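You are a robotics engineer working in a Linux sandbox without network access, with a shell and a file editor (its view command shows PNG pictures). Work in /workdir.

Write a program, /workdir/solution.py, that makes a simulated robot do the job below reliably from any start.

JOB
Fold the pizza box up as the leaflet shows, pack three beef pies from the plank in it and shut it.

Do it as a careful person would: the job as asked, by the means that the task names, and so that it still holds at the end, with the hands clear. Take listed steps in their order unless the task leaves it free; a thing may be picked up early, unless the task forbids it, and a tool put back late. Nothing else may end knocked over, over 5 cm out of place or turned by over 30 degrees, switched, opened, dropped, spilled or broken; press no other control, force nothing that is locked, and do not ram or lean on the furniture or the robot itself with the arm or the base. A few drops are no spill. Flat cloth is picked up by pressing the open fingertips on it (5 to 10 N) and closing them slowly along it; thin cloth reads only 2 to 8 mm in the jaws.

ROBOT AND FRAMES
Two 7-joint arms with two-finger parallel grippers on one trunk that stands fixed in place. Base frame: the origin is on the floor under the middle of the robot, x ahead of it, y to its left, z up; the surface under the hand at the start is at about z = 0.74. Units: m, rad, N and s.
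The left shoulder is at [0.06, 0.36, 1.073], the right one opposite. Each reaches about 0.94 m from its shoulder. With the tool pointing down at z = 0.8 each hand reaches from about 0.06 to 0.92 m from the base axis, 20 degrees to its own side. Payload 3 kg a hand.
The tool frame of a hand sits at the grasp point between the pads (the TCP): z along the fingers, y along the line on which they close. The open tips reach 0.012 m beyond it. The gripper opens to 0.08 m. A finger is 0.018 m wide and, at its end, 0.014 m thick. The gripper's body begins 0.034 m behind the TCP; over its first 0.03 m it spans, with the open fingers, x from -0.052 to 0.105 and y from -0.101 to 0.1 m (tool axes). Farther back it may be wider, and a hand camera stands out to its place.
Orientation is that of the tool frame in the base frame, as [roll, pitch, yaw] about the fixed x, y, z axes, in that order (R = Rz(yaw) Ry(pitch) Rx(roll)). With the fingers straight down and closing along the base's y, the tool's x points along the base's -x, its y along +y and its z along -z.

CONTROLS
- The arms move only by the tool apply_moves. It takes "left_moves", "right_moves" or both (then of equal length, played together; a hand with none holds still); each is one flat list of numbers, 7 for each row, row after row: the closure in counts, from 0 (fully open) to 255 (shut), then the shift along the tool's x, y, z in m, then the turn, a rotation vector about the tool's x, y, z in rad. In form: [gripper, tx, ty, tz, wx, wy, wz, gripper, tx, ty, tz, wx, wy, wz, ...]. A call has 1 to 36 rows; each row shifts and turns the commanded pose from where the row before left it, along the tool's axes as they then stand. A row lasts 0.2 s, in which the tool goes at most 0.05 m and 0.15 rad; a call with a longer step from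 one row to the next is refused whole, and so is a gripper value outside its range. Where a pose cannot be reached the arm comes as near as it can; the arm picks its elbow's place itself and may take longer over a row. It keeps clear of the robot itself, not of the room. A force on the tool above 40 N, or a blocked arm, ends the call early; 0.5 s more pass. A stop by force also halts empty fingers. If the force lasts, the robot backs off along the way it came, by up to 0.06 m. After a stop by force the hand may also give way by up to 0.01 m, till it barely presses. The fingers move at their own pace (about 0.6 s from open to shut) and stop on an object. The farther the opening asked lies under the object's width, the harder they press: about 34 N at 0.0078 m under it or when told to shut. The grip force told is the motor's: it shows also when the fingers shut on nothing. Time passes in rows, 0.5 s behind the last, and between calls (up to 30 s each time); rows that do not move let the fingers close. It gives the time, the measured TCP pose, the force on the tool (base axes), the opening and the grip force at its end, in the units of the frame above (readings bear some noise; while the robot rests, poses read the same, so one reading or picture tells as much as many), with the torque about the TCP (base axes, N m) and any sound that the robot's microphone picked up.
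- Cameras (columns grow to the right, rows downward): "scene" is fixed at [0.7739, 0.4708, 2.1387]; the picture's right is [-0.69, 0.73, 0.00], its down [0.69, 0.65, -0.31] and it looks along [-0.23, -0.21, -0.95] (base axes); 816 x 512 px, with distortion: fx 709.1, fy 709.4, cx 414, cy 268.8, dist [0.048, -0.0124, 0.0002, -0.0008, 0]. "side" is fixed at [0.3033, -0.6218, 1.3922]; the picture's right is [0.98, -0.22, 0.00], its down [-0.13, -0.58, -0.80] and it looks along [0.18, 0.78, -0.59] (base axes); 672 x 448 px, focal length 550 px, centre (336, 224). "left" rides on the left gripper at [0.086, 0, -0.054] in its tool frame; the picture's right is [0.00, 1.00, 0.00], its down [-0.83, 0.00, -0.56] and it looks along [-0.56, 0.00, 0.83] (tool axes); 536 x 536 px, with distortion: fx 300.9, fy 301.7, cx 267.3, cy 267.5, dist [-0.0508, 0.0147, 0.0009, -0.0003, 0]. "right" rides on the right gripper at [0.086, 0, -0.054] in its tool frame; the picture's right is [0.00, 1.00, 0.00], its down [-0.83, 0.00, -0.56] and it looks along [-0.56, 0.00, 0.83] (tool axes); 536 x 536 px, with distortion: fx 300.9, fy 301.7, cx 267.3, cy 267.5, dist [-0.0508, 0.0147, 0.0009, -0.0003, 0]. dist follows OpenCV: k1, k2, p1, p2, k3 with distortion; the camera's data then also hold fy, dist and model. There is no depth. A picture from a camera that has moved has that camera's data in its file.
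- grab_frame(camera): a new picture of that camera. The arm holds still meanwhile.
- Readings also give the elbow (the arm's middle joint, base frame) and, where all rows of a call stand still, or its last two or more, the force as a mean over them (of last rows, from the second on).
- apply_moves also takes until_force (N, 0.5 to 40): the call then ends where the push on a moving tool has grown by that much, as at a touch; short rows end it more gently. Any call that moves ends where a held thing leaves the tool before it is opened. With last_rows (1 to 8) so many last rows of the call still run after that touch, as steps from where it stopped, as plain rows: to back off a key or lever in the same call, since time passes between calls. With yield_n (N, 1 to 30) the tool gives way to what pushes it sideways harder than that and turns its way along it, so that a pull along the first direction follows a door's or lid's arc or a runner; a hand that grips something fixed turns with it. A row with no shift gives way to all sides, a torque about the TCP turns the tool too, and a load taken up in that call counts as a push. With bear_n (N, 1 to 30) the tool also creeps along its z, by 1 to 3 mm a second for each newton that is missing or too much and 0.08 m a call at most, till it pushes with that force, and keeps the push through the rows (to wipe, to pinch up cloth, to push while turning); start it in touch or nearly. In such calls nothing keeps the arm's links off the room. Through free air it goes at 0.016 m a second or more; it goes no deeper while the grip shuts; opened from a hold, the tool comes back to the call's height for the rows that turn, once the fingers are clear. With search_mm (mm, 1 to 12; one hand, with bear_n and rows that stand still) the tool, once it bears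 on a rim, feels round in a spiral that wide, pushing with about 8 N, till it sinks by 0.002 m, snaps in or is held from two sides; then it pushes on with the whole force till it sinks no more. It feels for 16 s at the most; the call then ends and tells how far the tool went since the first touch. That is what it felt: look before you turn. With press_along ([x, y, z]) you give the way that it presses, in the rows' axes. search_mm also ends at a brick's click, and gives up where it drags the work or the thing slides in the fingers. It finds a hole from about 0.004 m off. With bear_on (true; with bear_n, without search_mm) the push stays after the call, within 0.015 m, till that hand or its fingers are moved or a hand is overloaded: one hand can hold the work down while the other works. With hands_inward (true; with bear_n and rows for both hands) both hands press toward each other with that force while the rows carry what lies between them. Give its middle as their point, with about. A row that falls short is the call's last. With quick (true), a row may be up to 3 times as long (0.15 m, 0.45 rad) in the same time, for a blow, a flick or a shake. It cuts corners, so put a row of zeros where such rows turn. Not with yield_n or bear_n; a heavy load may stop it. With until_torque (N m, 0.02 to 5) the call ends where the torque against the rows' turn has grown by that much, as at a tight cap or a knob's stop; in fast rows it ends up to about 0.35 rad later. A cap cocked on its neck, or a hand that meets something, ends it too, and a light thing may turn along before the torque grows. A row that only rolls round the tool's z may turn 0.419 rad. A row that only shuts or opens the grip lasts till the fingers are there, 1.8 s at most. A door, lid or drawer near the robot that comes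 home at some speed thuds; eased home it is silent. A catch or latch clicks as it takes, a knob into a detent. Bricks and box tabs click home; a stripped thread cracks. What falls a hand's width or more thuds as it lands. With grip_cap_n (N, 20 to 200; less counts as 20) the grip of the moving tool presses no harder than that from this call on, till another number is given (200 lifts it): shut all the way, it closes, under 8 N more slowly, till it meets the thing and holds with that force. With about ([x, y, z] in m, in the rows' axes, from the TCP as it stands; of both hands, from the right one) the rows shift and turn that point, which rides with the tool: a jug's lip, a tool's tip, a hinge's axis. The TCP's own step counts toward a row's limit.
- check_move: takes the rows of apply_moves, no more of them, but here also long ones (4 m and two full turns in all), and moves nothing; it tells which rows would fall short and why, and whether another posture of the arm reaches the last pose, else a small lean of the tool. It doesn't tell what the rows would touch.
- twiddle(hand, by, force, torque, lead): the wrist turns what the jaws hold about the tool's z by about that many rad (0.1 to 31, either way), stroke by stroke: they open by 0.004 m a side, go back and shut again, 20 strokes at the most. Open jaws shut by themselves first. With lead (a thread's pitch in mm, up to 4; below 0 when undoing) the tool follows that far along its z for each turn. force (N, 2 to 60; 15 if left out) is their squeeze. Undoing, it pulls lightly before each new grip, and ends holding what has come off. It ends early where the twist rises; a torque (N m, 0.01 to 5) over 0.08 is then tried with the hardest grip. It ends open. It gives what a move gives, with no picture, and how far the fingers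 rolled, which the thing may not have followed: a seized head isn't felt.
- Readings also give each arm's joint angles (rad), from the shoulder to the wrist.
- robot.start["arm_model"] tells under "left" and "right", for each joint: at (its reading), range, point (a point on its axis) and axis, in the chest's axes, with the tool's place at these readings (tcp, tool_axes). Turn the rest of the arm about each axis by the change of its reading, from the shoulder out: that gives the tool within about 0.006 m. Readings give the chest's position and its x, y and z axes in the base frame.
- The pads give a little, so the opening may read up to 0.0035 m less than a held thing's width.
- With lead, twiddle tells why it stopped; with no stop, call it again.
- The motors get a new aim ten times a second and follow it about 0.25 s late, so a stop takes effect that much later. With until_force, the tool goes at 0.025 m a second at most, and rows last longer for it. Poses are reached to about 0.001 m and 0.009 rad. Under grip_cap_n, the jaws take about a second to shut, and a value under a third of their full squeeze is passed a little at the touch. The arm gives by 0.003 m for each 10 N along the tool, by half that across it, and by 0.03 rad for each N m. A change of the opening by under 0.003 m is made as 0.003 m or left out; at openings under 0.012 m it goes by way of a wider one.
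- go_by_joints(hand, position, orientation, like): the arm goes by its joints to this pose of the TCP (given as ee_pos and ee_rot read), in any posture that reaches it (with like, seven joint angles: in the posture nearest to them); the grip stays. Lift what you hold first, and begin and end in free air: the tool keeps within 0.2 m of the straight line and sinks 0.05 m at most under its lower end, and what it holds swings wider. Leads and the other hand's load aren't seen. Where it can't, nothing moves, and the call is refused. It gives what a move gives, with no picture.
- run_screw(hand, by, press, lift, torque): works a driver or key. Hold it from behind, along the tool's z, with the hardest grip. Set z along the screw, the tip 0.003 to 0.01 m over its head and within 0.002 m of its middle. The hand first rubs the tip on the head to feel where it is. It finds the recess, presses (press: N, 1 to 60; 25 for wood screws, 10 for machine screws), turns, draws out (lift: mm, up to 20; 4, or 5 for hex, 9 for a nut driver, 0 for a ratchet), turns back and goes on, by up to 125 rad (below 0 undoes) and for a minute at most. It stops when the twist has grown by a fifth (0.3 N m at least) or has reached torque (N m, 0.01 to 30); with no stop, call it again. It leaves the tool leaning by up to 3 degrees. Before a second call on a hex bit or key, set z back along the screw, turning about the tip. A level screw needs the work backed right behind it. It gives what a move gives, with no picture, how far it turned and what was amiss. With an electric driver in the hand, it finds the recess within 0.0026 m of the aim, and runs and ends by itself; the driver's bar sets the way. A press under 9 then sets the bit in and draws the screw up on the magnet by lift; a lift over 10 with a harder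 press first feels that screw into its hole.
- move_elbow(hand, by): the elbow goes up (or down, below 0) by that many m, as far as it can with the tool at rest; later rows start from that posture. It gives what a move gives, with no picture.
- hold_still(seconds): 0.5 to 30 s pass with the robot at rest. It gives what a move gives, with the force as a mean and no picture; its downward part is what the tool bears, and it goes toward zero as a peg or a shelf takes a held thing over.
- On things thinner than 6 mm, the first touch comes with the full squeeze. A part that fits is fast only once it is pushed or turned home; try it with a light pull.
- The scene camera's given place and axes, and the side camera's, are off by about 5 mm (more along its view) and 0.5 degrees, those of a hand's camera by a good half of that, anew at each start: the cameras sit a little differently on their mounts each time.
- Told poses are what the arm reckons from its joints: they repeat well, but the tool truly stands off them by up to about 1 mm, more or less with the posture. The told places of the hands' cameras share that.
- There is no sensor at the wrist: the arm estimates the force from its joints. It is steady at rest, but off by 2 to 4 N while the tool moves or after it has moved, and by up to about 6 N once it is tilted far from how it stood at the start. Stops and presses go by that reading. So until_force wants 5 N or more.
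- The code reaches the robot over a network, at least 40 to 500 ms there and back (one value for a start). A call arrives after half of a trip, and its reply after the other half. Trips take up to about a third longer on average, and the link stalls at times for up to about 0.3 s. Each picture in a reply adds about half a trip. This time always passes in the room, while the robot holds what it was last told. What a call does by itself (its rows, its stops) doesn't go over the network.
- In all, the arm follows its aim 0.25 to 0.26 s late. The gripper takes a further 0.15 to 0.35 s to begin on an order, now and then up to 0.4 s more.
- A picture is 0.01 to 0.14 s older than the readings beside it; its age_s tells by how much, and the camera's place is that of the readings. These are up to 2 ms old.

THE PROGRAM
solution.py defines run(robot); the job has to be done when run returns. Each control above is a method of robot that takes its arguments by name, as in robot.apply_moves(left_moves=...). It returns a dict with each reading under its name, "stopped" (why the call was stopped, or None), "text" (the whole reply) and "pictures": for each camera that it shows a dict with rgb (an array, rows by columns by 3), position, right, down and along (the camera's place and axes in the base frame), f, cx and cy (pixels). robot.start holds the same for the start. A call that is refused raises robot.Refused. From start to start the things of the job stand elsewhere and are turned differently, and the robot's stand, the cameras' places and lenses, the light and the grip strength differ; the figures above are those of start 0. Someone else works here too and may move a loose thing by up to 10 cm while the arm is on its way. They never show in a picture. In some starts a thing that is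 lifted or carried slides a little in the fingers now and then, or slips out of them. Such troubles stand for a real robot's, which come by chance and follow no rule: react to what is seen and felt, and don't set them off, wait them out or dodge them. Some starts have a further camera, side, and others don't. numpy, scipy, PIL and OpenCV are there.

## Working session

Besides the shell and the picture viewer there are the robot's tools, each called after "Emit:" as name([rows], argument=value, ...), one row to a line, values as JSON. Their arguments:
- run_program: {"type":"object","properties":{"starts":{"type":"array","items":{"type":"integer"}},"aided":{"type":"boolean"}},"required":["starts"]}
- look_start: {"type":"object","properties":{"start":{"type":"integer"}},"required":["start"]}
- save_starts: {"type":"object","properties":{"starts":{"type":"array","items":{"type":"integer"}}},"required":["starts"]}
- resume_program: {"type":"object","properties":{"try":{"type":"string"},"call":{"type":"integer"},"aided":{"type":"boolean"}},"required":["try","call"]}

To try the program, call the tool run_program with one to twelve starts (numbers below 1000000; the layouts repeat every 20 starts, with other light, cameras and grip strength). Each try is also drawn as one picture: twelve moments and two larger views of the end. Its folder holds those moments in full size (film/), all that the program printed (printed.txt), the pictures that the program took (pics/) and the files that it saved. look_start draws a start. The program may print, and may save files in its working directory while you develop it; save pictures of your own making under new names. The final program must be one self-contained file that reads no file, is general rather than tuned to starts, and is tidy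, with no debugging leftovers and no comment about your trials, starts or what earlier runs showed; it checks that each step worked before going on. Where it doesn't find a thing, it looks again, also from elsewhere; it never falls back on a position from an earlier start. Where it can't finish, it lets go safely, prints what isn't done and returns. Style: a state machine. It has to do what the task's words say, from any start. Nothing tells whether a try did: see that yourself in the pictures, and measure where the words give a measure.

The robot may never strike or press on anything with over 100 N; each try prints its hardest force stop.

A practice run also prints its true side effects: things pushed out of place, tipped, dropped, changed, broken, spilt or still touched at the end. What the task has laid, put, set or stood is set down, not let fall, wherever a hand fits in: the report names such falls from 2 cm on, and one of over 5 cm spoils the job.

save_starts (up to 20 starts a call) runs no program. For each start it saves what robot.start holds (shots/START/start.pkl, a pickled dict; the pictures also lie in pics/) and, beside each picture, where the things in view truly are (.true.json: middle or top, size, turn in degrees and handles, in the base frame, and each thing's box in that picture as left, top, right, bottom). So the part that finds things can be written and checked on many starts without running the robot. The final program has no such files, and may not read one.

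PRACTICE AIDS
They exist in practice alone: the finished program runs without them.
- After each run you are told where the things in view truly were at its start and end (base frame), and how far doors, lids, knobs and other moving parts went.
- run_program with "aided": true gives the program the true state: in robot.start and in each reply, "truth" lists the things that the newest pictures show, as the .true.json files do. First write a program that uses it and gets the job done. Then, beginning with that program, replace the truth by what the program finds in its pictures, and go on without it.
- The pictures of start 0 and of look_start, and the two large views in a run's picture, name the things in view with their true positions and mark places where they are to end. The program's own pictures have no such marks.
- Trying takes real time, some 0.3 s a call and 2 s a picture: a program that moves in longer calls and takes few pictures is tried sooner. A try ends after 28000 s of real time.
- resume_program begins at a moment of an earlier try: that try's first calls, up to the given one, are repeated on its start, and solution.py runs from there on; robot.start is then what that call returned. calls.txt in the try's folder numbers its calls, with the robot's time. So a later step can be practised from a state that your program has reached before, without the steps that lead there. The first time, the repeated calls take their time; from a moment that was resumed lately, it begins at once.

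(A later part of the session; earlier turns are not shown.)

```bash
cd /workdir; cat src/f_job.py; cat src/x_truth.py
```

```text
def both(name, angle):
    return {f'{side} {name}': angle for side in SIDE.values()}


class Job:
    """The state machine. Every state acts, then looks; what is seen decides which state comes next."""

    STEPS = {'find': 'finding the box', 'place': 'sliding the card within reach', 'sides': 'folding the side walls',
             'back_ears': 'folding the back ears', 'front_ears': 'folding the front ears',
             'front': 'raising the front wall', 'roll': 'rolling the front wall over', 'tabs': 'seating the tabs',
             'drag': 'sliding the tray back within reach',
             'wings': 'folding the wings', 'flap': 'folding the flap', 'lid_off_table': 'lifting the lid',
             'lid_up': 'raising the back wall', 'find_pies': 'finding the pies', 'pack': 'packing the pies',
             'shut': 'shutting the lid', 'press': 'pressing the lid home'}
    TRIES = {'pack': 10, 'find_pies': 10, 'find': 8}
    SPRUNG_BACK = {'front': 53, 'top': 52, 'inner': 56}
    USUAL = {'sides': both('side', 78), 'back_ears': both('back ear', 91), 'front_ears': both('front ear', 91),
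             'front': {'front': 37, 'top': 3, 'inner': 34}, 'roll': SPRUNG_BACK, 'tabs': SPRUNG_BACK,
             'wings': both('wing', 44), 'flap': {'flap': 102}, 'lid_off_table': {'back': 12, 'lid': -2},
             'lid_up': {'back': 34, 'lid': 7}, 'shut': {'back': 90, 'lid': 75, **both('wing', 87)},
             'press': {'lid': 89}}      # the angles at which a step tends to leave the creases that it works on
    LOCKED = {'front': 89.6, 'top': 80.5, 'inner': 99, **both('side', 88.7), **both('front ear', 89.6)}
    SURVEYS = ((480, 40), (600, 120), (440, -120), (600, -120))
    PIE_SURVEYS = ((90, 360, 260, 0), (150, 380, 300, 50), (-20, 220, 260, 0), (230, 250, 260, 0))
    SLOTS = ((-42, 30), (42, 30), (0, -28))

    def __init__(self, robot):
        self.arms, self.eyes = Arms(robot), Eyes(robot)
        self.folder = Folder(self.arms)
        self.mishaps = Trouble, robot.Refused
        self.tries = dict.fromkeys(self.STEPS, 0)
        self.box = Box(np.zeros(len(COORDINATES)))
        self.usual = {}
        self.calibrated = False
        self.work_x = None
        self.clicks_before_roll = None
        self.pies = []

    def run(self):
        state = 'find'
        while state != 'done':
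            if self.tries[state] >= self.TRIES.get(state, 5):
                print(f'Not finished: {self.STEPS[state]} did not succeed, and the steps after it are not done.')
                return
            self.tries[state] += 1
            self.usual = self.USUAL.get(state, self.usual)
            self.attempt(state, getattr(self, state))
            state = self.next_state() if self.calibrated and self.attempt(state, self.look) else 'find'
        print('The box is folded, packed and shut.')

    def attempt(self, state, action):
        try:
            action()
            return True
        except self.mishaps as mishap:
            print(f'While {self.STEPS[state]}: {mishap}')
            self.let_go()
            return False

    def let_go(self):
        arms = self.arms
        away = [self.folder.fall_out] if self.folder.in_line() else [partial(arms.rise, hand, 150) for hand in HANDS]
        for step in [arms.back_out] + away:
            try:
                step()
            except self.mishaps as mishap:
                print(f'While letting go: {mishap}')

    def next_state(self):
        angle = self.box.angle

        def all_over(least, ending):
            return all(value >= least for name, value in angle.items() if name.endswith(ending))

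        if self.loose_tabs():
            if angle['front'] > 82 and self.clicks_before_roll is not None:
                return 'tabs'
            if max(angle['far side'], angle['near side']) < 10 and not self.in_place(12, 3):
                return 'place'
            if not all_over(60 if all_over(40, 'back ear') else 68, 'side'):
                return 'sides'
            if not all_over(80, 'back ear'):
                return 'back_ears'
            if not all_over(80, 'front ear'):
                return 'front_ears'
            return 'front' if angle['front'] < 28 else 'roll'
        if angle['lid'] > 65 and angle['back'] > 80 and all_over(70, 'wing'):
            return 'done' if angle['lid'] > 86.5 else 'press'
        if angle['back'] + angle['lid'] < 75 and self.tries['drag'] < 3 and not self.in_place(40, 10):
            return 'drag'
        if angle['back'] + angle['lid'] < 5.5:
            return 'wings' if not all_over(33, 'wing') else 'flap' if angle['flap'] < 92 else 'lid_off_table'
        if angle['back'] < 26:
            return 'lid_up'
        return 'shut' if len(self.packed()) >= 3 else 'pack' if self.loose_pies() else 'find_pies'

    def view(self, left, right):
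        """Pictures from both hands, each at (u, v, height, yaw), tipped so that its camera looks well down."""
        arms, ways = self.arms, {}
        for hand, (u, v, height, yaw) in zip(HANDS, (left, right)):
            here = arms.aimed(hand)[0]
            lifted = vec(*here[:2], max(here[2], height - 50 if here[1] < 260 else 110))     # far left, the elbow must stay in
            ways[hand] = [(lifted,), ((lifted + (u, v, height)) / 2, tool((arms.yaw(hand) + yaw) / 2)),
                          (vec(u, v, height), tool(yaw, (20 * cos(yaw), 20 * sin(yaw))), 80)]
        try:
            arms.fly(ways)
        except OutOfReach:
            pass        # a picture from nearly there serves as well
        arms.lift_elbows()
        return [self.eyes.picture(hand) for hand in HANDS]

    def take_box(self, box):
        self.box, self.arms.frame = box, box.frame

    def look(self):
        """Bring what is known of the box and the pies up to date; if the box has shifted, look again from over it."""
        for _ in range(3):
            z = 270 if max(self.box.angle['back'], self.usual.get('back', 0)) > 25 else 200
            views = self.view((70, 20, z, -85), (70, -280, z, -60)) + self.view((0, 70, z, -10), (0, -220, z, 10))
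            box = self.eyes.track(self.box, views, self.usual, {} if self.loose_tabs() else self.LOCKED)
            if box is None:
                raise Trouble('the box is not to be seen')
            shift = np.abs((box.state - self.box.state)[:3] * (1, 1, 4)).max()
            self.take_box(box)
            if shift < 25:
                break
        self.usual = {}
        for hand in HANDS:
            self.arms.untwist(hand)
        if box.angle['back'] + box.angle['lid'] < 75:
            self.pies = self.eyes.pies(views[::2], self.pies)

    def find(self):
        """Search from high up, each time from somewhere else; the first views of the card also gauge the cameras."""
        self.arms.frame = Frame(*self.SURVEYS[(self.tries['find'] - 1) // 2 % len(self.SURVEYS)], 0)
        views = self.view((50, 160, 280, -10), (50, -160, 280, 10))
        box = self.eyes.search(self.box.having(self.usual), views) or self.eyes.search(self.box, views)
        if box is None:
            raise Trouble('the box is not in view')
        self.take_box(box)
        if not self.calibrated:
            for left, right in (((20, 60, 200, -10), (20, -230, 200, 10)), ((20, 40, 190, -90), (20, -300, 190, -60)),
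                                ((40, 120, 180, 50), (20, -220, 190, 90))):
                views += self.view(left, right)
            self.take_box(self.eyes.calibrate(self.box, views))
            self.calibrated = True
            self.pies = self.eyes.pies(views, [])

    def work_place(self):
        """Square to the robot, as near as the table allows, and clear of the pies' plank."""
        x = self.work_x or 435
        y = min([-20] + [pie[1] - 300 for pie in self.pies if abs(pie[0] - x) < 150])
        return Frame(x, max(y, -50), 0)

    def in_place(self, shift, twist):
        here, goal = self.box.frame, self.work_place()
        return self.work_x and np.abs(here.origin - goal.origin).max() < shift and abs(here.heading) < twist

    def table_reaches(self, x):
        """Feel with a fingertip, beside the card, whether the table's top reaches to x."""
        arms = self.arms
        spots = [vec(x, y, TABLE_Z) for y in (0, 50, -50, 100, -100, 150, -150, -200, -250, -300)]
        free = [spot for spot, (u, v, _) in zip(spots, self.box.frame.from_base(spots)) if abs(u) > 165 or not -390 < v < 225]
        if not free:
            return True
        arms.frame = Frame(x, free[0][1], 0)
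        hand, other, away = ('left', 'right', -300) if free[0][1] >= 0 else ('right', 'left', 300)
        try:
            arms.fly({hand: (vec(0, 0, 120), tool(0), 0), other: (vec(130, away, 200), tool(0))})
            arms.fly({hand: [(vec(0, 0, TIP + 10),), (vec(0, 0, TIP + 4),)]})
            arms.move({hand: [(vec(0, 0, TIP - 4),)] * 2}, step=1)
            found = arms.give(hand)[2] > 2
            arms.rise(hand, 60)
        finally:
            arms.frame = self.box.frame
        return found

    def place(self):
        """Slide the flat card to where both arms can work on it."""
        if self.work_x is None:
            found_x = self.box.frame.origin[0]
            self.work_x = next((x for x in np.arange(np.clip(found_x + 20, 405, 435), 560, 30)
                                if x > found_x - 45 or self.table_reaches(x - 115)), 560)
            self.look()
        self.bring_to_work_place(self.folder.slide)

    def drag(self):
        self.bring_to_work_place(self.folder.drag_tray)

    def bring_to_work_place(self, bring):
        goal = self.work_place()
        bring(goal)
        self.take_box(self.box.having({'x': goal.origin[0], 'y': goal.origin[1], 'heading': goal.heading}))

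    def sides(self):
        self.folder.fold_sides(self.box.angle)

    def ears(self, end):
        self.folder.fold_ears(end, [s for s in SIDE if self.box.angle[f'{SIDE[s]} {END[end]} ear'] < 80])

    def back_ears(self):
        self.ears(-1)

    def front_ears(self):
        self.ears(1)

    def front(self):
        self.folder.raise_front(self.box.angle)

    def roll(self):
        self.clicks_before_roll = self.arms.clicks
        self.folder.roll_front(self.box.angle)
        self.folder.seat_tabs(self.loose_tabs())

    def tabs(self):
        self.folder.straddle_front()
        self.folder.seat_tabs(self.loose_tabs())

    def loose_tabs(self):
        return 2 if self.clicks_before_roll is None else max(0, 2 - (self.arms.clicks - self.clicks_before_roll))

    def wings(self):
        self.folder.fold_wings(self.box.angle)

    def flap(self):
        self.folder.fold_flap(self.box.angle['flap'])

    def lid_off_table(self):
        self.folder.start_lid(self.box.angle['flap'])

    def lid_up(self):
        self.folder.raise_lid(self.box.angle['back'] + self.box.angle['lid'])

    def packed(self):
        return [pie for pie in map(self.box.frame.from_base, self.pies) if np.abs(pie[:2]).max() < 75]

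    def loose_pies(self):
        return [pie for pie in map(self.box.frame.from_base, self.pies) if np.abs(pie[:2]).max() > 110]

    def find_pies(self):
        spot = self.PIE_SURVEYS[(self.tries['find_pies'] - 1) % len(self.PIE_SURVEYS)]
        self.pies = self.eyes.pies(self.view(spot, (20, -230, 280, 10))[:1], self.pies)

    def yaw_for(self, pie):
        """A yaw at which the fingers clear the box and the other pies; far left, the hand's thin side faces the wall."""
        others = [other for other in self.loose_pies() if np.linalg.norm(other - pie) > 30]

        def room(yaw):
            tips = [pie[:2] + side * 45 * tool(yaw)[:2, 1] for side in (1, -1)]
            return min([16] + [np.abs(tip).max() - 100 for tip in tips]
                       + [np.linalg.norm(tip - other[:2]) - PIE_RADIUS for tip in tips for other in others])

        best = np.interp(self.box.frame.to_base(pie)[1], (330, 430), (0, 90)) - self.box.frame.heading
        return max((best + change for change in (0, -20, 20, -40, -60, -90)), key=room)

    def hover_over_pie(self):
        """Bring the open fingers down to just over the nearest loose pie, following it if it is moved meanwhile."""
        arms, pie, low = self.arms, min(self.loose_pies(), key=lambda p: p[1]), False
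        for _ in range(8):
            if low:
                arms.fly({'left': [(vec(*pie[:2], 90),), (pie + 36 * UP,)]})
            else:
                arms.fly({'left': [(vec(*arms.aimed('left')[0][:2], 130),), (vec(*pie[:2], 130), tool(self.yaw_for(pie)), 76)],
                          'right': (vec(0, -290, 280),)})
            pies = self.eyes.pies([self.eyes.picture('left')], self.pies)
            seen = min(map(self.box.frame.from_base, pies), key=lambda p: np.linalg.norm(p - pie), default=pie + 99)
            in_place = np.linalg.norm((seen - pie)[:2]) < (12 if low else 20)
            if low and in_place:
                return pie
            self.pies, low = pies, in_place
            if not self.loose_pies():
                break
            pie = min(self.loose_pies(), key=lambda p: np.linalg.norm(p - pie))
        raise Trouble('the pie is no longer there')

    def holds_pie(self):
        """The light grip hardly stands out from the reading's noise, so a low reading is taken again."""
        for _ in range(5):
            if self.arms.grip_force('left') > 0.35:
                return True
            self.arms.wait(0.5)
        return False

    def carry(self, pie, slot):
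        """Carry the pie low, so that a slip does it no harm; tells whether it has stayed between the fingers."""
        arms = self.arms
        gate = slot + (pie[:2] - slot) * min(1, 185 / np.linalg.norm(pie[:2] - slot))
        try:
            for leg in ([(pie + 14 * UP,), (vec(*pie[:2], 65),)], [(vec(*gate, 65), tool(0))],
                        [(vec(*gate, 80),), (vec(*slot, 80),)], [(vec(*slot, 48),)]):
                arms.fly({'left': leg}, step=30)
                if not self.holds_pie():
                    return False
        except Trouble:
            arms.fly({'left': [(vec(*arms.aimed('left')[0][:2], 80),), (vec(*gate, 80),), (vec(*gate, 32),)]}, step=25)
            raise
        arms.move({'left': [(vec(*slot, 30),), (vec(*slot, 25),), (vec(*slot, CARD + 18),)]}, step=10)
        return True

    def pack(self):
        arms = self.arms
        slot = vec(*max(self.SLOTS, key=lambda slot: min([58] + [np.linalg.norm(p[:2] - slot) for p in self.packed()])))
        pie = self.hover_over_pie()
        arms.move({'left': (pie + 4 * UP,)}, step=8)
        if arms.give('left')[2] > 2.5:
            raise Trouble('a finger came down on the pie')
        arms.grip('left', 50.5)     # any tighter, and the pie would keep a dent
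        arms.wait(2)
        try:
            arrived = self.carry(pie, slot)
        finally:
            arms.grip('left', 64)
        arms.rise('left', 120)
        if not arrived:
            raise Trouble('the pie is not between the fingers')
        self.pies = [p for p in self.pies if np.linalg.norm(p - self.box.frame.to_base(pie)) > 40]

    def shut(self):
        self.folder.shut_lid(self.box.angle)

    def press(self):
        self.folder.press_lid()


def run(robot):
    Job(robot).run()
# ---------------- development only: perception from the truth, logs and data
import pickle
np.set_printoptions(precision=1, suppress=True, linewidth=200)
_LOG = open('log.txt', 'w')
def log(*a): print(*a, file=_LOG, flush=True)
NAMES = {'left side':'far side','right side':'near side','left front ear':'far front ear','right front ear':'near front ear','left back ear':'far back ear','right back ear':'near back ear','front wall':'front','wall top':'top','inner wall':'inner','back wall':'back','lid':'lid','left lid wing':'far wing','right lid wing':'near wing','lid flap':'flap'}
SHORT = {'far side':'fS','near side':'nS','far front ear':'fFe','near front ear':'nFe','far back ear':'fBe','near back ear':'nBe','far wing':'fW','near wing':'nW'}
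def show(angle, prev=None): return ' '.join('%s=%.0f'%(SHORT.get(k,k),v) for k,v in angle.items() if abs(v-(prev or {}).get(k,0))>1.5)
class TBox:
    def __init__(s, frame, angle): s.frame, s.angle = frame, dict(angle)
_ANG = {}
def true_state(things, old=None):
    T = {t['name'].replace('pizza box ',''): t for t in things}
    angle = dict(old.angle) if old else {k: 0.0 for k in NAMES.values()}
    angle.update(_ANG); angle.update({NAMES[k]: t['now'] for k, t in T.items() if k in NAMES})
    _ANG.update(angle)
    if 'pizza box' not in T: return TBox(old.frame if old else None, angle)
    t = T['pizza box']; th = (t['yaw']+360) % 360-180; A = [(0,0)]; P = [t['centre'][:2]]
    ref = {'left side':(91.5,0),'right side':(-91.5,0),'back wall':(0,-96.5),'front wall':(0,96.5)}
    if abs(angle['back']) < 1:
        ref['lid'] = (0,-144.8)
        if abs(angle['lid']) < 1: ref.update({'left lid wing':(87.1,-236.3),'right lid wing':(-87.1,-236.3),'lid flap':(0,-328)})
    for k, q in ref.items():
        if k in T: A.append(q); P.append(T[k]['pivot'][:2])
    A = np.array(A,float); P = np.array(P)*1000
    if len(A) > 3:
        a = A-A.mean(0); p = P-P.mean(0); th = np.degrees(np.arctan2((a[:,0]*p[:,1]-a[:,1]*p[:,0]).sum(), (a*p).sum()))
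    return TBox(Frame(*(P.mean(0)-turn((0,0,th))[:2,:2]@A.mean(0)), th), angle)
def true_pies(things):
    out = []
    for t in things:
        if t['name'] == 'beef pie' and all(np.linalg.norm(vec(*t['centre'])*1000-p) > 10 for p in out): out.append(vec(*t['centre'])*1000)
    return out
DATA = []; _NOW = [0]
_Eyes = Eyes; _STEP = ['']
class Eyes(_Eyes):
    n = 0; state = None
    def picture(s, hand):
        r = s.robot.grab_frame(camera=hand); p = r['pictures'][hand]; v = View(hand, p, s.mounts[hand])
        v.raw = dict({k: x for k, x in p.items() if k != 'rgb'}, truth=r.get('truth', []), name=hand, n=s.n); s.n += 1
        return v
    def note(s, tag, views, box, **more):
        things = [t for v in views for t in v.raw['truth']]; old = getattr(s, 'seen', None); line = '%-13s t=%.0f '%(tag, _NOW[0])
        line += 'box %.0f %.0f %.1f '%tuple(box.state[:3])+show(box.angle, old and old.angle) if box else 'NOT SEEN'
        d = dict(tag=tag, views=[v.raw for v in views], seen=box and box.state, mounts={h: m.copy() for h, m in s.mounts.items()}, **more)
        if things:
            st = s.state = true_state(things, s.state)
            if st.frame: d.update(pose=(*st.frame.origin[:2], st.frame.heading), angle=dict(st.angle), pies=true_pies(things))
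            if box and st.frame:
                e = box.state[:3]-d['pose']; bad = ['%s=%.0f'%(SHORT.get(k,k), a) for k, a in st.angle.items() if abs(a-box.angle[k]) > (2 if k == 'lid' else 9 if 'ear' in k else 5.5)]
                if bad or np.abs(e*(1,1,3)).max() > 2.2: line += ' !TRUE %s '%e+' '.join(bad)
        s.seen = box or old; DATA.append(d); pickle.dump(DATA, open('data.pkl', 'wb')); log(line)
    def track(s, box, views, usual, fixed):
        new = _Eyes.track(s, box, views, usual, fixed); s.note(_STEP[0], views, new, before=box.state, usual=usual, fixed=fixed); return new
    def calibrate(s, box, views):
        new = _Eyes.calibrate(s, box, views); s.note('calib', views, new); return new
    def search(s, shape, views):
        new = _Eyes.search(s, shape, views)
        if new is None or _NOW[0] > 15: s.note('search', views, new, before=shape.state)
        return new
    def pies(s, views, known):
        out = _Eyes.pies(views, known); T = true_pies([t for v in views for t in v.raw['truth']])
        if _STEP[0] in ('pack', 'find_pies'): print('   pies', *[p.round(0) for p in out], 'true', *T, file=_TRACE)
        return out
_untwist0 = Arms.untwist
def _untwist(s, hand):
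    t, q = s.reply['time'], s.reply[hand+'_joint angles'][2]; _untwist0(s, hand)
    if s.reply['time'] > t: print('   untwist', hand, '%.1f -> %.1f in %.1f s'%(q, s.reply[hand+'_joint angles'][2], s.reply['time']-t), s.reply['stopped'], file=_TRACE)
Arms.untwist = _untwist
_attempt = Job.attempt
def _att(s, state, action):
    _STEP[0] = state; return _attempt(s, state, action)
Job.attempt = _att
def _swivel(s, h):
    d = s.measured(h)[0][:2]-SHOULDER[h]; e = 1000*vec(*s.reply[h+'_elbow'][:2])-SHOULDER[h]
    return (d[0]*e[1]-d[1]*e[0])/np.linalg.norm(d)
_TRACE = open('trace.txt', 'w'); _take0 = Arms._take; _play0 = Arms._play
def _trace(s, hands, mark=''):
    import sys
    _NOW[0] = s.reply['time']; f = sys._getframe(1); names = []
    while f: names.append(f.f_code.co_name); f = f.f_back
    who = '/'.join([n for n in names if n not in ('_trace','_play','move','fly','run','<module>','_run_code','_run_module_code','run_path','_run_module_as_main','<genexpr>')][:2])
    ang = {NAMES[k]: t['now'] for t in s.reply.get('truth', []) for k in [t['name'].replace('pizza box ','')] if k in NAMES}
    _ANG.update(ang); prev = getattr(s, '_ang', {}); ch = show(ang, prev); s._ang = {**prev, **{k: v for k, v in ang.items() if abs(v-prev.get(k,0)) > 1.5}}
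    line = '%s%.0f %s '%(mark, s.reply['time'], who)+' '.join('%s%s e%s F%s w%.0f g%.0f'%(h[0], s.place(h).round(0), s.give(h), (s.frame.axes.T@vec(*s.reply[h+'_contact_force'])).round(0), s.width(h), s.grip_force(h)) for h in hands)+' elb %.0f %.0f y%.0f q3 %.1f %.1f '%(_swivel(s,'left'), _swivel(s,'right'), 1000*s.reply['left_elbow'][1], s.reply['left_joint angles'][2], s.reply['right_joint angles'][2])+ch
    line = line.replace('. ',' ').replace('.]',']').replace('[ ','[').replace('[ ','[').replace('  ',' ').replace('  ',' ')
    print(line, file=_TRACE, flush=True); return line
def _play(s, chains):
    try: _play0(s, chains)
    except Trouble:
        log(_trace(s, chains, 'STOP ')); log('   ', (s.reply['stopped'] or '')[:110], *_extra(s)); raise
    _trace(s, chains)
    if _extra(s): log('  NOTE t=%.0f'%s.reply['time'], *_extra(s))
def _extra(s): return [l[:200] for l in s.reply['text'].split('\n') if l.strip() and not l.startswith(('left_','right_','time','chest','stop','hardest')) and 'joints allow' not in l]
Arms._play = _play
_let_go0 = Job.let_go
def _let_go(s):
    import sys
    log('  TROUBLE', str(sys.exc_info()[1])[:80]); _let_go0(s); s._troubles = getattr(s, '_troubles', 0)+1
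    if s._troubles >= MAX_TROUBLES: raise SystemExit
Job.let_go = _let_go
MAX_TROUBLES = 5
_run0 = run
def run(robot):
    try: _run0(robot)
    except SystemExit: pass
```

```bash
cd /workdir; cat src/c_model.py src/d_eyes.py; cat dev/mk2.sh dev/last.sh dev/rs.py; ls runs | tail -12
```

```text
def card_layout():
    """The creases (name: parent, hinge, outward) and the convex pieces (crease, outline) of the flat card."""
    def across(*half):
        return list(half) + [(-u, v) for u, v in reversed(half)]

    top, inner, lid = WALL_HINGE + WALL_HEIGHT, WALL_HINGE + WALL_HEIGHT + TOP_WIDTH, -WALL_HINGE - WALL_HEIGHT
    creases = {'front': (None, (0, WALL_HINGE), (0, 1)), 'top': ('front', (0, top), (0, 1)),
               'inner': ('top', (0, inner), (0, 1)), 'back': (None, (0, -WALL_HINGE), (0, -1)),
               'lid': ('back', (0, lid), (0, -1)), 'flap': ('lid', (0, -FLAP_HINGE), (0, -1))}
    pieces = [(None, across((SIDE_HINGE, -WALL_HINGE), (SIDE_HINGE, WALL_HINGE))),
              ('front', across((93, WALL_HINGE), (93, top))), ('top', across((89, top), (89, inner))),
              ('inner', across((88.5, inner), (85.5, inner + INNER_DEPTH))),
              ('back', across((91, -WALL_HINGE), (91, lid))), ('lid', across((WING_HINGE, lid), (WING_HINGE, -FLAP_HINGE))),
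              ('flap', across((81, -FLAP_HINGE), (70, -FLAP_HINGE - FLAP_DEPTH - 0.3)))]
    for s, side in SIDE.items():
        creases[f'{side} side'] = None, (s * SIDE_HINGE, 0), (s, 0)
        creases[f'{side} wing'] = 'lid', (s * WING_HINGE, 0), (s, 0)
        half = [(f'{side} side', [(SIDE_HINGE, -95), (138.7, -95), (138.7, 95), (SIDE_HINGE, 95)]),
                (f'{side} wing', [(WING_HINGE, -151.5), (96, -154.5), (103, -160), (111, -169), (119, -181),
                                  (125.3, -194), (125.3, -305), (WING_HINGE, -320)]),
                ('inner', [(35, inner + INNER_DEPTH), (68, inner + INNER_DEPTH), (67, 200), (36, 200)])]
        for e, tip in ((1, 152.7), (-1, 148.8)):
            creases[f'{side} {END[e]} ear'] = f'{side} side', (0, e * EAR_HINGE), (0, e)
            half.append((f'{side} {END[e]} ear', [(u, e * v) for u, v in (
                (94, EAR_HINGE), (136.7, EAR_HINGE), (136.7, tip - 19), (127.5, tip), (94, tip))]))
        pieces += [(name, [(s * u, v) for u, v in outline]) for name, outline in half]
    return creases, pieces


CREASES, PIECES = card_layout()
PRISMS = [np.array([(u, v, z) for z in (0, CARD) for u, v in outline], float) for _, outline in PIECES]
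SPANS = [slice(end - len(prism), end) for prism, end in zip(PRISMS, np.cumsum([len(prism) for prism in PRISMS]))]
COORDINATES = ['x', 'y', 'heading', *CREASES]


class Box:
    """The card's place on the table and the angles of its creases, as one vector in the order of COORDINATES."""

    def __init__(self, state):
        self.state = np.array(state, float)
        self.frame = Frame(*state[:3])
        self.angle = dict(zip(CREASES, self.state[3:]))

    def having(self, values):
        return Box([values.get(name, value) for name, value in zip(COORDINATES, self.state)])

    def corners(self):
        """The corners of all pieces in the base frame, the outer face's before the inner face's."""
        poses = {None: (self.frame.axes, self.frame.origin)}
        for name, (parent, hinge, (a, b)) in CREASES.items():
            (axes, origin), pivot = poses[parent], vec(*hinge, CARD / 2)
            bend = cv2.Rodrigues(np.radians(self.angle[name]) * vec(b, -a, 0))[0]
            poses[name] = axes @ bend, origin + axes @ (pivot - bend @ pivot)
        return np.concatenate([prism @ poses[name][0].T + poses[name][1] for (name, _), prism in zip(PIECES, PRISMS)])


class View:
    """A picture from a hand's camera, straightened, with its colours taken relative to the grey of the table."""

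    FINGER = ((-0.47, 0.24), (-0.33, 0.24), (-0.33, 0.58), (-0.58, 0.62), (-0.66, 0.75), (0, 0.75), (0, 1), (-1, 1),
              (-1, 0.62), (-0.68, 0.46), (-0.64, 0.24))     # where an open finger shows, in focal lengths

    def __init__(self, hand, picture, mount):
        self.hand, self.mount = hand, mount
        self.position = 1000 * vec(*picture['position'])
        self.axes = np.array([picture['right'], picture['down'], picture['along']], float)
        self.focal, self.centre = vec(picture['f'], picture.get('fy', picture['f'])), vec(picture['cx'], picture['cy'])
        matrix = np.vstack([np.c_[np.diag(self.focal), self.centre], (0, 0, 1)])
        rgb = cv2.undistort(np.ascontiguousarray(picture['rgb']), matrix, vec(*picture.get('dist', [0] * 5)))
        red, green, blue = np.log(cv2.GaussianBlur(rgb.astype(np.float32), (0, 0), 0.6) + 2).transpose(2, 0, 1)
        self.clear = np.ones(green.shape, np.uint8)
        for mirror in (1, -1):
            cv2.fillPoly(self.clear, [np.int32(np.array(self.FINGER) * (mirror, 1) * self.focal + self.centre)], 0)
        grey = (np.abs(red - green) < 0.14) & (np.abs(green - blue) < 0.14) & (green > 3.5)
        grey = grey if grey.sum() > 2000 else np.abs(green - blue) <= np.abs(green - blue).min()
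        self.yellow = green - blue - np.median((green - blue)[grey])
        self.red = red - green - np.median((red - green)[grey])
        card = np.clip(self.yellow / 0.1 - 1.6, -1, np.clip(2 - 20 * (self.red - 0.72 * self.yellow), 0, 1))
        self.card = self._halved(cv2.dilate(card, None) * self.clear)       # drawings come out a pixel too wide
        self.steps = [self._halved((np.tanh(np.abs(cv2.Sobel(green, -1, dx, 1 - dx, scale=1 / 8)) / 0.04) - 0.4) * self.clear)
                      for dx in (1, 0)]

    @staticmethod
    def _halved(image):
        return cv2.resize(image.astype(np.float32), None, fx=0.5, fy=0.5, interpolation=cv2.INTER_AREA)

    def project(self, points, mount=None):
        """Pixels of points in the base frame; `mount` is the shift and turn by which the camera sits off its place."""
        mount = self.mount if mount is None else mount
        seen = ((points - self.position) @ self.axes.T - mount[:3]) @ cv2.Rodrigues(np.radians(mount[3:]))[0]
        return np.clip(seen[..., :2] / np.maximum(seen[..., 2:], 5), -5, 5) * self.focal + self.centre

    def sample(self, image, pixels):
        return cv2.remap(image, pixels.astype(np.float32), None, cv2.INTER_LINEAR)

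    def draw(self, corners, mount=None):
        """The card as it would show at half size: one number for each face and each cut edge, 0 beside the card."""
        canvas = np.zeros(self.card.shape, np.uint8)
        pixels = np.int32(np.round((self.project(corners, mount) - 0.5) * 4))
        middles = np.array([corners[span].mean(0) for span in SPANS])
        depth = np.linalg.norm(middles - self.position, axis=1) + 1000 * (middles[:, 2] < TABLE_Z + 6)
        for index in np.argsort(-depth):
            span = SPANS[index]
            inner = (span.start + span.stop) // 2
            faces_camera = (corners[inner] - corners[span.start]) @ (self.position - middles[index]) > 0
            cv2.fillConvexPoly(canvas, cv2.convexHull(pixels[span]), 2 * int(index) + 1, shift=3)
            cv2.fillConvexPoly(canvas, pixels[inner:span.stop] if faces_camera else pixels[span.start:inner],
                               2 * int(index) + 2, shift=3)
        return canvas

    def likeness(self, corners):
        """Rewards card colour under the drawing and steps in brightness along its lines."""
        canvas = self.draw(corners)
        return float(self.card[canvas > 0].sum()
                     + 1.5 * ((self.steps[0][:, 1:] + self.steps[0][:, :-1])[canvas[:, 1:] != canvas[:, :-1]].sum()
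                              + (self.steps[1][1:] + self.steps[1][:-1])[canvas[1:] != canvas[:-1]].sum()) / 2)

    def outline(self, corners, mount):
        """Points on the card's outline as weights of the corners, their normals, and how far out the picture has them."""
        pixels, weights, normals = self.project(corners, mount), [], []
        for span in SPANS:
            hull = span.start + cv2.convexHull(np.float32(pixels[span]), returnPoints=False)[:, 0]
            for a, b in zip(hull, np.roll(hull, -1)):
                dx, dy = pixels[b] - pixels[a]
                count = int(min(np.hypot(dx, dy), 600) / 7)
                for share in (np.arange(count) + 0.5) / max(count, 1):
                    weights.append(np.bincount([a, b], [1 - share, share], len(corners)))
                    normals.append(vec(dy, -dx) / np.hypot(dx, dy))
        weights, normals = np.reshape(weights, (-1, len(corners))), np.reshape(normals, (-1, 2))
        lines = self.project(weights @ corners, mount)[:, None] + np.arange(-6, 6.5, 0.5)[:, None] * normals[:, None]
        covered = self.sample(np.float32(self.draw(corners, mount) > 0), (lines[:, 20:] - 0.5) / 2).max(1) > 0.3
        free = ~covered & (self.sample(np.float32(self.clear), lines).min(1) > 0.9)
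        solid = np.clip(self.sample(self.yellow, lines) / 0.2 - 0.3, 0, 1)[free]
        sharp = (solid[:, :3].mean(1) > 0.7) & (solid[:, -3:].mean(1) < 0.3)
        return weights[free], normals[free], np.where(sharp, solid.sum(1) / 2 - 6.25, np.nan)
class Eyes:
    """Finds the card and the pies in the pictures of the hands' cameras."""

    SHIFTS = ({'x': 1}, {'y': 1}, {'heading': 0.3}, {'heading': 0.3, 'x': -1})
    COUPLED = ({'front': 1, 'top': -1}, {'front': 1, 'inner': -2}, {'top': 1, 'inner': -1}, {'back': 1, 'lid': -1.2})

    def __init__(self, robot):
        self.robot = robot
        self.mounts = {hand: np.zeros(6) for hand in HANDS}

    def picture(self, hand):
        return View(hand, self.robot.grab_frame(camera=hand)['pictures'][hand], self.mounts[hand])

    @staticmethod
    def likeness(state, views):
        corners = Box(state).corners()
        if corners[:, 2].min() < TABLE_Z - 2.5 or state[3:].min() < -6:
            return -np.inf
        return sum(view.likeness(corners) for view in views)

    @staticmethod
    def climb(score, state, moves, sizes):
        """Try the moves in ever smaller steps, and keep those that raise the score."""
        ways = [vec(*[move.get(name, 0) for name in COORDINATES]) for move in moves]
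        best = score(state)
        for size in sizes:
            for _ in range(6):
                before = best
                for step in [sign * size * way for way in ways for sign in (1, -1)]:
                    trial = score(state + step)
                    if trial > best:
                        best, state = trial, state + step
                if best == before:
                    break
        return state

    @staticmethod
    def refine(state, views, slack, mount_slack, groups):
        """Least squares on the card's outline. Views of one group share a correction to their camera's mount.

        Gives the state, the corrections and the share of the outline that fits.
        """
        count = len(state)
        prior = np.r_[state, np.zeros(6 * (max(groups) + 1))]
        slack = np.r_[slack, np.tile(np.repeat(mount_slack, 3), max(groups) + 1)]

        def mounts(values):
            return [view.mount + values[count + 6 * group:][:6] for view, group in zip(views, groups)]

        def reach(values):
            corners = Box(values[:count]).corners()
            return np.concatenate([(view.project(weights @ corners, mount) * normals).sum(1)
                                   for view, mount, (weights, normals, _) in zip(views, mounts(values), outlines)])

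        values = prior
        for scale in (4, 3, 2, 1, 0.7, 0.7):
            outlines = [view.outline(Box(values[:count]).corners(), mount) for view, mount in zip(views, mounts(values))]
            misses = np.concatenate([outline[2] for outline in outlines])
            here, seen = reach(values), np.isfinite(misses)
            slopes = np.array([reach(values + 0.05 * unit) - here for unit in np.eye(len(values))]).T[seen] / 0.05
            weighted = slopes.T / (1 + (misses[seen] / scale) ** 2)
            values = values + np.linalg.solve(weighted @ slopes + np.diag(slack ** -2),
                                              weighted @ misses[seen] + (prior - values) / slack ** 2)
        return values[:count], values[count:].reshape(-1, 6), np.sum(np.abs(misses[seen]) < 1.5) / max(len(misses), 60)

    def calibrate(self, box, views):
        """Learn how the cameras sit on their mounts from many views of the flat card."""
        state, corrections, share = self.refine(box.state, views, np.r_[30, 30, 10, [0.01] * len(CREASES)], (5, 0.4),
                                                [HANDS.index(view.hand) for view in views])
        if share < 0.7:
            raise Trouble('the views of the card do not agree')
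        for hand, correction in zip(HANDS, corrections):
            self.mounts[hand] += correction
        return Box(state)

    def track(self, box, views, expected, fixed):
        """Follow the card after a step that usually leaves the `expected` angles; the `fixed` ones are known."""
        box = box.having(fixed)
        usual = box.having({**expected, **fixed})
        loose = [name for name in CREASES if name not in fixed]
        worked = [name for name in loose if name in expected]
        rate, cap = np.array([(0, 0)] * 3 + [(2, 40) if name in worked else (25, 250) for name in CREASES]).T

        def score(state):
            return self.likeness(state, views) - np.minimum(rate * np.abs(state - usual.state), cap).sum()

        state = max((self.climb(score, start.state, self.SHIFTS, (24, 8, 3)) for start in [box] + [usual] * bool(worked)), key=score)
        for name in worked + loose:
            state = max([state] + [Box(state).having({name: angle}).state for angle in range(0, 126, 5)], key=score)
        bends = [{name: 1} for name in loose] + [move for move in self.COUPLED if set(move) <= set(worked)]
        state = self.climb(score, state, bends + list(self.SHIFTS), (8, 4, 2))
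        slack = [4 if name in worked else 2 if name in loose and angle else 0.01 for name, angle in Box(state).angle.items()]
        state, _, share = self.refine(state, views, np.r_[20, 20, 5, slack], (0.7, 0.1), range(len(views)))
        return Box(np.r_[state[:3], np.round(state[3:], 1)]) if share > 0.75 else None

    def search(self, shape, views):
        """Look all over the table for a card that is folded like `shape`."""
        score = partial(self.likeness, views=views)
        places = sorted((np.r_[x, y, heading, shape.state[3:]] for x in range(250, 800, 50) for y in range(-350, 450, 50)
                         for heading in range(-180, 180, 20)), key=score, reverse=True)
        fits = []
        while places and len(fits) < 8:
            state = self.climb(score, places[0], self.SHIFTS, (24, 10, 4))
            state, _, share = self.refine(state, views, np.r_[30, 30, 10, [0.01] * len(CREASES)], (5, 0.4), range(len(views)))
            fits.append((share * score(state), share, state))
            places = [place for place in places[1:] if np.abs((place - state)[:3] / (80, 80, 25)).max() > 1]
        _, share, state = max(fits, key=lambda fit: fit[0])
        return Box(state) if share > 0.55 else None

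    @staticmethod
    def pies(views, known):
        """The middles of the pies in view, with those of the `known` ones that are out of view."""
        def near(point, others):
            return any(np.linalg.norm((point - other)[:2]) < 45 for other in others)

        cell, corner = 2.0, vec(150, -450, 0)
        grid = corner + np.dstack([*np.mgrid[:380, :620] * cell, np.full((380, 620), TABLE_Z + 31)])
        radius = cell * np.hypot(*np.mgrid[-19:20, -19:20])
        disc, ring = np.float32((radius < 26) * np.maximum(radius, 12)), np.float32((radius > 31) & (radius < 38))
        sums = np.zeros((3,) + grid.shape[:2], np.float32)
        for view in views:
            pixels = view.project(grid)
            yellow, clear = view.sample(view.yellow, pixels), view.sample(np.float32(view.clear), pixels)
            sums += np.array([np.clip((yellow - 0.42) / 0.14, 0, 1), yellow > 0.15, np.ones_like(yellow)]) * clear
        seen = np.minimum(sums[2], 1)

        def mean(image, kernel):
            return cv2.filter2D(image / np.maximum(sums[2], 1), -1, kernel) / np.maximum(cv2.filter2D(seen, -1, kernel), 1)

        in_view = cv2.filter2D(seen, -1, disc / disc.sum())
        score, raised = (mean(sums[0], disc) - mean(sums[0], ring)) * (in_view > 0.8), mean(sums[1], ring) > 0.35
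        found = []
        while score.max() > 0.5:
            peak = np.unravel_index(score.argmax(), score.shape)
            around = np.linalg.norm(grid - grid[peak], axis=2) < 45
            middle = grid[around & (score > 0.9 * score[peak])].mean(0)
            ray = middle - np.mean([view.position for view in views], axis=0)
            middle -= ray / ray[2] * PLANK * (not raised[peak])
            found.append(vec(*middle[:2], TABLE_Z + PIE_HEIGHT / 2 + PLANK * raised[peak]))
            score[around] = 0
        cells = [tuple(np.clip((pie - corner)[:2] / cell, 0, np.subtract(seen.shape, 1)).astype(int)) for pie in known]
        return found + [pie for pie, at in zip(known, cells) if in_view[at] < 0.98 and not near(pie, found)]
#!/bin/bash
# dev build: the program plus logs; "final" builds the program alone
cd /workdir; python - "$1" <<'PY'
import sys
parts = [open('src/%s.py' % n).read().strip('\n') for n in 'a_head b_arms c_model d_eyes e_fold f_job'.split()]
if sys.argv[1] != 'final': parts += [open('src/x_truth.py').read()] + ([open(sys.argv[1]).read()] if sys.argv[1] else [])
open('solution.py', 'w').write('\n\n\n'.join(parts) + '\n')
PY
python -m py_compile solution.py
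#!/bin/bash
# prints the logs of the newest batch of runs
n=$(ls /workdir/runs | sort -V | tail -1 | cut -d_ -f1); date
for d in $(ls -d /workdir/runs/${n}_* | sort -V); do echo "== $d"; cut -c1-${1:-250} $d/log.txt | tail -${2:-200}; tail -4 $d/printed.txt | cut -c1-200; done
"""rs.py RUN TAG[:k] [extra.py] : builds solution.py so that it resumes after the k-th look with that tag; prints the call"""
import sys, pickle, re, subprocess, numpy as np
run = '/workdir/runs/'+sys.argv[1]; tag, _, k = sys.argv[2].partition(':')
D = pickle.load(open(run+'/data.pkl','rb')); idx = [i for i, d in enumerate(D) if d['tag'] == tag][int(k or -1)]; d = D[idx]
grabs = [l for l in open(run+'/calls.txt') if 'grab_frame' in l]; lines = open(run+'/calls.txt').read().splitlines()
call = int(re.match(r'\s*(\d+)', grabs[d['views'][-1]['n']]).group(1))
while 'grab_frame' in [l for l in lines if re.match(r'\s*%d\b'%call, l)][0]: call -= 1
pies = [list(p) for p in D[0]['pies']] if D[0].get('pies') else []
locked = d['angle']['front'] > 85 and d['angle']['inner'] > 90
src = '''
def _find(self):
    self.take_box(Box(%r)); self.eyes.mounts = {h: np.array(m) for h, m in %r.items()}; self.calibrated = True
    self.clicks_before_roll = %r; self.work_x = %r; self.pies = [np.array(p) for p in %r]; Job.find = _find0
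_find0 = Job.find; Job.find = _find
''' % ([float(x) for x in d['seen']], {h: [float(x) for x in m] for h, m in d['mounts'].items()}, -2 if locked else None, float(d['seen'][0]), [[float(x) for x in p] for p in pies])
open('/tmp/rs_extra.py','w').write(src + (open(sys.argv[3]).read() if len(sys.argv) > 3 else ''))
subprocess.run(['/workdir/dev/mk2.sh','/tmp/rs_extra.py']); print('call', call, np.round(d['seen']))
091_start22
091_start30
092_start21
092_start22
092_start30
093_start28
094_start27
094_start30
094_start31
094_start34
094_start36
094_start42
```

```bash
cd /workdir; for s in 42 34 27 31 36; do echo "== $s"; grep -n -E "wings|bend_pair|buckle" runs/094_start$s/trace.txt | awk -F' ' '{print}' | grep -v -E "line_up|fall_out" | sed -n '1,200p' | awk '/fold_wings/{f=1} f' | cut -c1-230 | head -12; done
```

```text
== 42
104:332 buckle/fold_wings l[-136 -246 15] e[-8 -0.8 -2.3] F[-15 0 -1] w40 g1 r[134 -245 18] e[5.8 -0.4 2.7] F[14 -1 0] w40 g0 elb 26 -2 y102 q3 0.1 0.0 
105:336 buckle/fold_wings l[-141 -245 25] e[0.4 -0.2 0.4] F[-0 -0 1] w40 g0 r[142 -245 25] e[0.1 0.1 0.5] F[-1 -1 1] w40 g0 elb 21 -3 y103 q3 0.1 0.0 nW=15 fW=15
106:337 fold_wings/wings l[-140 -246 14] e[-0.1 -0.7 0.4] F[-1 -0 1] w40 g0 r[140 -245 14] e[-0.4 -0.1 0.3] F[0 0 0] w40 g0 elb 16 -3 y99 q3 0.1 0.0 
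107:339 bend_pair/fold_wings l[-122 -246 33] e[-6.7 -1 0.3] F[-14 -0 4] w40 g0 r[120 -246 38] e[4.6 -0.6 4.8] F[10 -2 6] w40 g0 elb 17 -3 y104 q3 0.1 0.0 fW=59 nW=48
108:340 bend_pair/fold_wings l[-113 -246 39] e[-4.2 -1.3 2.2] F[-11 1 6] w40 g0 r[112 -245 40] e[3.5 -0 3.9] F[7 -1 5] w40 g0 elb 16 -3 y106 q3 0.1 0.0 fW=71 nW=64
109:342 fold_wings/wings l[-100 -247 32] e[-5.4 -2.5 10.3] F[-16 5 21] w40 g0 r[99 -245 26] e[3.8 0.1 4 ] F[9 -0 5] w40 g0 elb 10 -3 y101 q3 0.1 0.0 fW=137 nW=66
110:344 fold_wings/wings l[-140 -244 26] e[-0.1 0.7 -0.2] F[0 -0 -0] w40 g0 r[140 -245 26] e[0.1 -0.2 0.1] F[-1 -0 -1] w40 g0 elb 11 -3 y100 q3 0.1 0.0 fW=70 nW=32
115:361 fold_wings/wings l[-140 -244 23] e[-0.1 0.6 -0.1] F[0 -1 0] w40 g0 r[140 -245 37] e[-0.4 0.3 0 ] F[-0 -0 1] w40 g0 elb 17 -1 y103 q3 0.1 0.0 
116:363 bend_pair/fold_wings l[-111 -245 36] e[0.1 0 -0.2] F[-2 0 -1] w40 g0 r[114 -245 36] e[0.6 -0.3 0.4] F[1 -0 3] w40 g0 elb 16 -1 y107 q3 0.1 0.0 fW=91 nW=40
122:382 fold_wings/wings l[-139 -245 21] e[0.8 0.5 -0.2] F[-0 -0 0] w40 g0 r[141 -245 37] e[0.6 0.2 -0.2] F[-0 1 1] w40 g0 elb 24 2 y107 q3 0.1 -0.0 
123:384 bend_pair/fold_wings l[-112 -245 36] e[-1 0 0.5] F[-2 -0 -0] w40 g0 r[114 -245 36] e[0.4 -0 0.3] F[1 1 1] w40 g0 elb 23 2 y111 q3 0.1 -0.0 fW=91 nW=39
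129:404 fold_wings/wings l[-141 -245 22] e[-0.5 0.4 -0.2] F[0 -1 -0] w40 g0 r[140 -246 37] e[-0.4 -0.7 0.1] F[-1 0 1] w40 g0 elb 28 4 y110 q3 0.2 -0.0 
== 34
140:409 buckle/fold_wings l[-136 -246 15] e[-7.6 -0.6 -2 ] F[-12 0 -1] w40 g0 r[133 -245 16] e[4.9 -0.2 1.3] F[14 0 -2] w40 g1 elb 43 -0 y108 q3 0.2 -0.0 
141:413 buckle/fold_wings l[-141 -245 24] e[0.4 -0.2 -0.2] F[1 -1 0] w40 g0 r[142 -245 24] e[0.3 0.1 0.3] F[1 -0 -1] w40 g0 elb 39 -4 y109 q3 0.2 0.0 nW=12 fW=15
142:414 fold_wings/wings l[-140 -245 14] e[0.1 -0.3 0.5] F[1 -1 -0] w40 g0 r[141 -244 14] e[0.6 0.8 0.3] F[1 -0 -0] w40 g0 elb 34 -3 y105 q3 0.2 0.0 
143:416 bend_pair/fold_wings l[-122 -246 34] e[-6.9 -1 1.1] F[-13 2 5] w40 g0 r[119 -246 37] e[4.1 -0.9 4.4] F[9 -2 5] w40 g0 elb 34 -3 y111 q3 0.2 0.0 fW=58 nW=46
144:417 bend_pair/fold_wings l[-114 -246 40] e[-5.2 -0.9 3.8] F[-11 2 8] w40 g0 r[112 -246 40] e[3.1 -0.8 3.7] F[8 -1 5] w40 g1 elb 33 -3 y113 q3 0.2 0.0 fW=70 nW=60
145:419 fold_wings/wings l[-105 -246 23] e[-9.9 -1.1 0.9] F[-18 0 6] w40 g0 r[102 -245 32] e[6.7 -0.2 10 ] F[12 -1 18] w40 g0 elb -3 -3 y93 q3 -0.0 0.0 nW=104 fW=68
146:420 fold_wings/wings l[-140 -244 25] e[0.5 0.8 -0.5] F[1 -1 0] w40 g0 r[140 -246 25] e[-0.5 -0.8 -0.5] F[0 1 0] w40 g0 elb -4 -3 y94 q3 -0.0 0.0 nW=51 fW=35
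166:480 fold_wings/wings l[-139 -246 32] e[0.9 -1.1 0.6] F[-0 -1 1] w40 g0 r[140 -245 26] e[0.1 -0 1.6] F[-0 0 0] w40 g0 elb 9 12 y101 q3 0.0 -0.1 
167:482 bend_pair/fold_wings l[-116 -244 34] e[-1.6 0.8 0.1] F[-2 -1 2] w40 g0 r[114 -245 34] e[0.9 0.1 -0.5] F[4 -1 -1] w40 g1 elb 8 11 y103 q3 0.0 -0.1 nW=69 fW=57
168:483 bend_pair/fold_wings l[-110 -244 37] e[-1 0.6 0.1] F[-2 -1 1] w40 g0 r[110 -245 36] e[0.9 0.1 -1 ] F[4 -0 -1] w40 g1 elb 8 11 y104 q3 0.0 -0.1 nW=82 fW=59
169:485 fold_wings/wings l[-103 -245 23] e[-8.5 -0.1 1 ] F[-15 3 6] w40 g0 r[102 -245 31] e[7.1 0.1 9.4] F[14 -2 18] w40 g0 elb 9 11 y99 q3 0.0 -0.1 nW=114 fW=67
170:486 fold_wings/wings l[-140 -244 26] e[-0.2 1.2 0.2] F[0 0 0] w40 g0 r[140 -245 25] e[0.3 -0 -1.2] F[0 1 -2] w40 g0 elb 8 16 y100 q3 0.0 -0.1 nW=57 fW=35
== 27
113:420 buckle/fold_wings l[-136 -245 17] e[-7.7 0.2 -1.3] F[-12 2 0] w40 g0 r[134 -245 17] e[5.3 -0.1 1 ] F[13 1 -1] w40 g0 elb 27 -2 y83 q3 0.1 0.0 
114:424 buckle/fold_wings l[-142 -244 25] e[-0.2 0.8 0.1] F[0 -0 0] w40 g0 r[142 -245 25] e[0.6 0.1 -0.4] F[0 2 0] w40 g0 elb 22 -3 y84 q3 0.1 0.0 fW=16 nW=13
115:425 fold_wings/wings l[-140 -245 14] e[-0.4 0.1 0.3] F[-0 2 1] w40 g0 r[141 -245 14] e[0.4 0.1 -0.1] F[-0 1 -0] w40 g0 elb 18 -5 y80 q3 0.1 0.0 
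116:428 bend_pair/fold_wings l[-122 -246 35] e[-6.6 -0.6 2.3] F[-13 1 5] w40 g0 r[120 -245 38] e[4.6 -0.3 4.4] F[11 1 5] w40 g0 elb 17 -4 y86 q3 0.1 0.0 fW=58 nW=48
117:429 bend_pair/fold_wings l[-114 -246 40] e[-5 -1.2 3.9] F[-12 4 8] w40 g0 r[112 -245 40] e[3.1 0.1 3.5] F[8 1 6] w40 g0 elb 18 -4 y87 q3 0.1 0.0 fW=71 nW=62
118:432 fold_wings/wings l[-96 -246 24] e[-1.4 -0.6 1.7] F[-5 1 2] w40 g0 r[97 -245 24] e[2.4 0.1 2 ] F[6 2 3] w40 g1 elb 2 -4 y78 q3 0.0 0.0 fW=93 nW=92
119:434 fold_wings/wings l[-138 -244 26] e[1.7 1.1 -0.3] F[-1 1 -2] w40 g0 r[140 -245 26] e[-0.2 0.2 -0.3] F[1 3 0] w40 g0 elb 2 -5 y78 q3 0.0 0.0 fW=55 nW=46
== 31
114:359 buckle/fold_wings l[-136 -247 15] e[-7.5 -1.6 -2 ] F[-14 0 -2] w40 g0 r[133 -246 17] e[4.8 -0.9 2.3] F[13 -1 -2] w40 g1 elb 17 1 y100 q3 0.1 -0.0 
115:363 buckle/fold_wings l[-142 -245 24] e[-0.1 -0.4 -0.2] F[0 1 0] w40 g0 r[142 -245 23] e[0.5 -0.3 -0.5] F[-0 2 -0] w40 g0 elb 15 0 y101 q3 0.1 0.0 nW=16 fW=15
116:364 fold_wings/wings l[-140 -245 14] e[0.4 -0.1 0.4] F[-1 -1 2] w40 g0 r[141 -245 14] e[0.8 0.2 -0.4] F[0 1 -1] w40 g0 elb 10 -1 y98 q3 0.1 0.0 
117:366 bend_pair/fold_wings l[-121 -247 34] e[-6.1 -2.2 1.2] F[-13 -1 3] w40 g0 r[118 -245 38] e[3.3 -0.1 4.4] F[9 1 5] w40 g0 elb 10 -0 y102 q3 0.1 0.0 fW=59 nW=50
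118:367 bend_pair/fold_wings l[-114 -247 40] e[-5 -2 3.2] F[-12 1 7] w40 g0 r[112 -245 41] e[3 -0.1 4.3] F[7 -0 4] w40 g0 elb 9 -0 y103 q3 0.1 0.0 fW=69 nW=63
119:369 fold_wings/wings l[-98 -246 23] e[-2.8 -1.2 0.8] F[-7 -1 3] w40 g0 r[96 -245 24] e[1.4 0.3 2.4] F[6 2 1] w40 g0 elb 9 -0 y101 q3 0.1 0.0 fW=92 nW=92
120:371 fold_wings/wings l[-141 -245 26] e[-0.6 0.3 -0.2] F[0 -2 -1] w40 g0 r[140 -246 26] e[-0.5 -0.8 0 ] F[-0 0 -2] w40 g0 elb 9 -1 y100 q3 0.1 0.0 fW=51 nW=45
== 36
89:276 buckle/fold_wings l[-136 -245 16] e[-7.6 0.3 -1.4] F[-11 1 -1] w40 g0 r[133 -244 18] e[5 0.8 2.1] F[11 -1 -1] w40 g0 elb 30 18 y102 q3 0.1 -0.1 
90:279 buckle/fold_wings l[-142 -244 25] e[-0.7 0.6 0.4] F[0 1 1] w40 g0 r[142 -244 25] e[0.5 1.1 0.3] F[-1 -0 -1] w40 g0 elb 23 19 y102 q3 0.1 -0.1 nW=14 fW=13
91:280 fold_wings/wings l[-141 -245 15] e[-0.8 -0 0.6] F[0 1 1] w40 g0 r[140 -244 14] e[0.2 1.3 0.2] F[-0 0 -0] w40 g0 elb 19 18 y98 q3 0.1 -0.1 
92:282 bend_pair/fold_wings l[-122 -246 34] e[-6.8 -0.6 1.4] F[-12 1 5] w40 g0 r[121 -246 38] e[5.4 -0.7 4.9] F[11 -1 6] w40 g0 elb 19 16 y104 q3 0.1 -0.1 nW=48 fW=55
93:283 bend_pair/fold_wings l[-113 -246 39] e[-4.4 -1.2 2.5] F[-8 3 7] w40 g0 r[113 -245 41] e[4.2 -0.3 4.8] F[8 -1 5] w40 g0 elb 19 17 y106 q3 0.1 -0.1 nW=65 fW=68
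94:285 fold_wings/wings l[-96 -247 36] e[-1.3 -1.6 13.9] F[-7 8 27] w40 g0 r[101 -245 35] e[5.7 0.2 13.4] F[5 -0 25] w40 g1 elb 16 19 y104 q3 0.1 -0.1 fW=87 nW=89
95:286 fold_wings/wings l[-140 -244 26] e[0.3 0.7 0.1] F[1 1 1] w40 g0 r[141 -245 26] e[0.8 -0.4 0 ] F[1 1 -1] w40 g0 elb 18 17 y101 q3 0.1 -0.1 fW=42 nW=43
```

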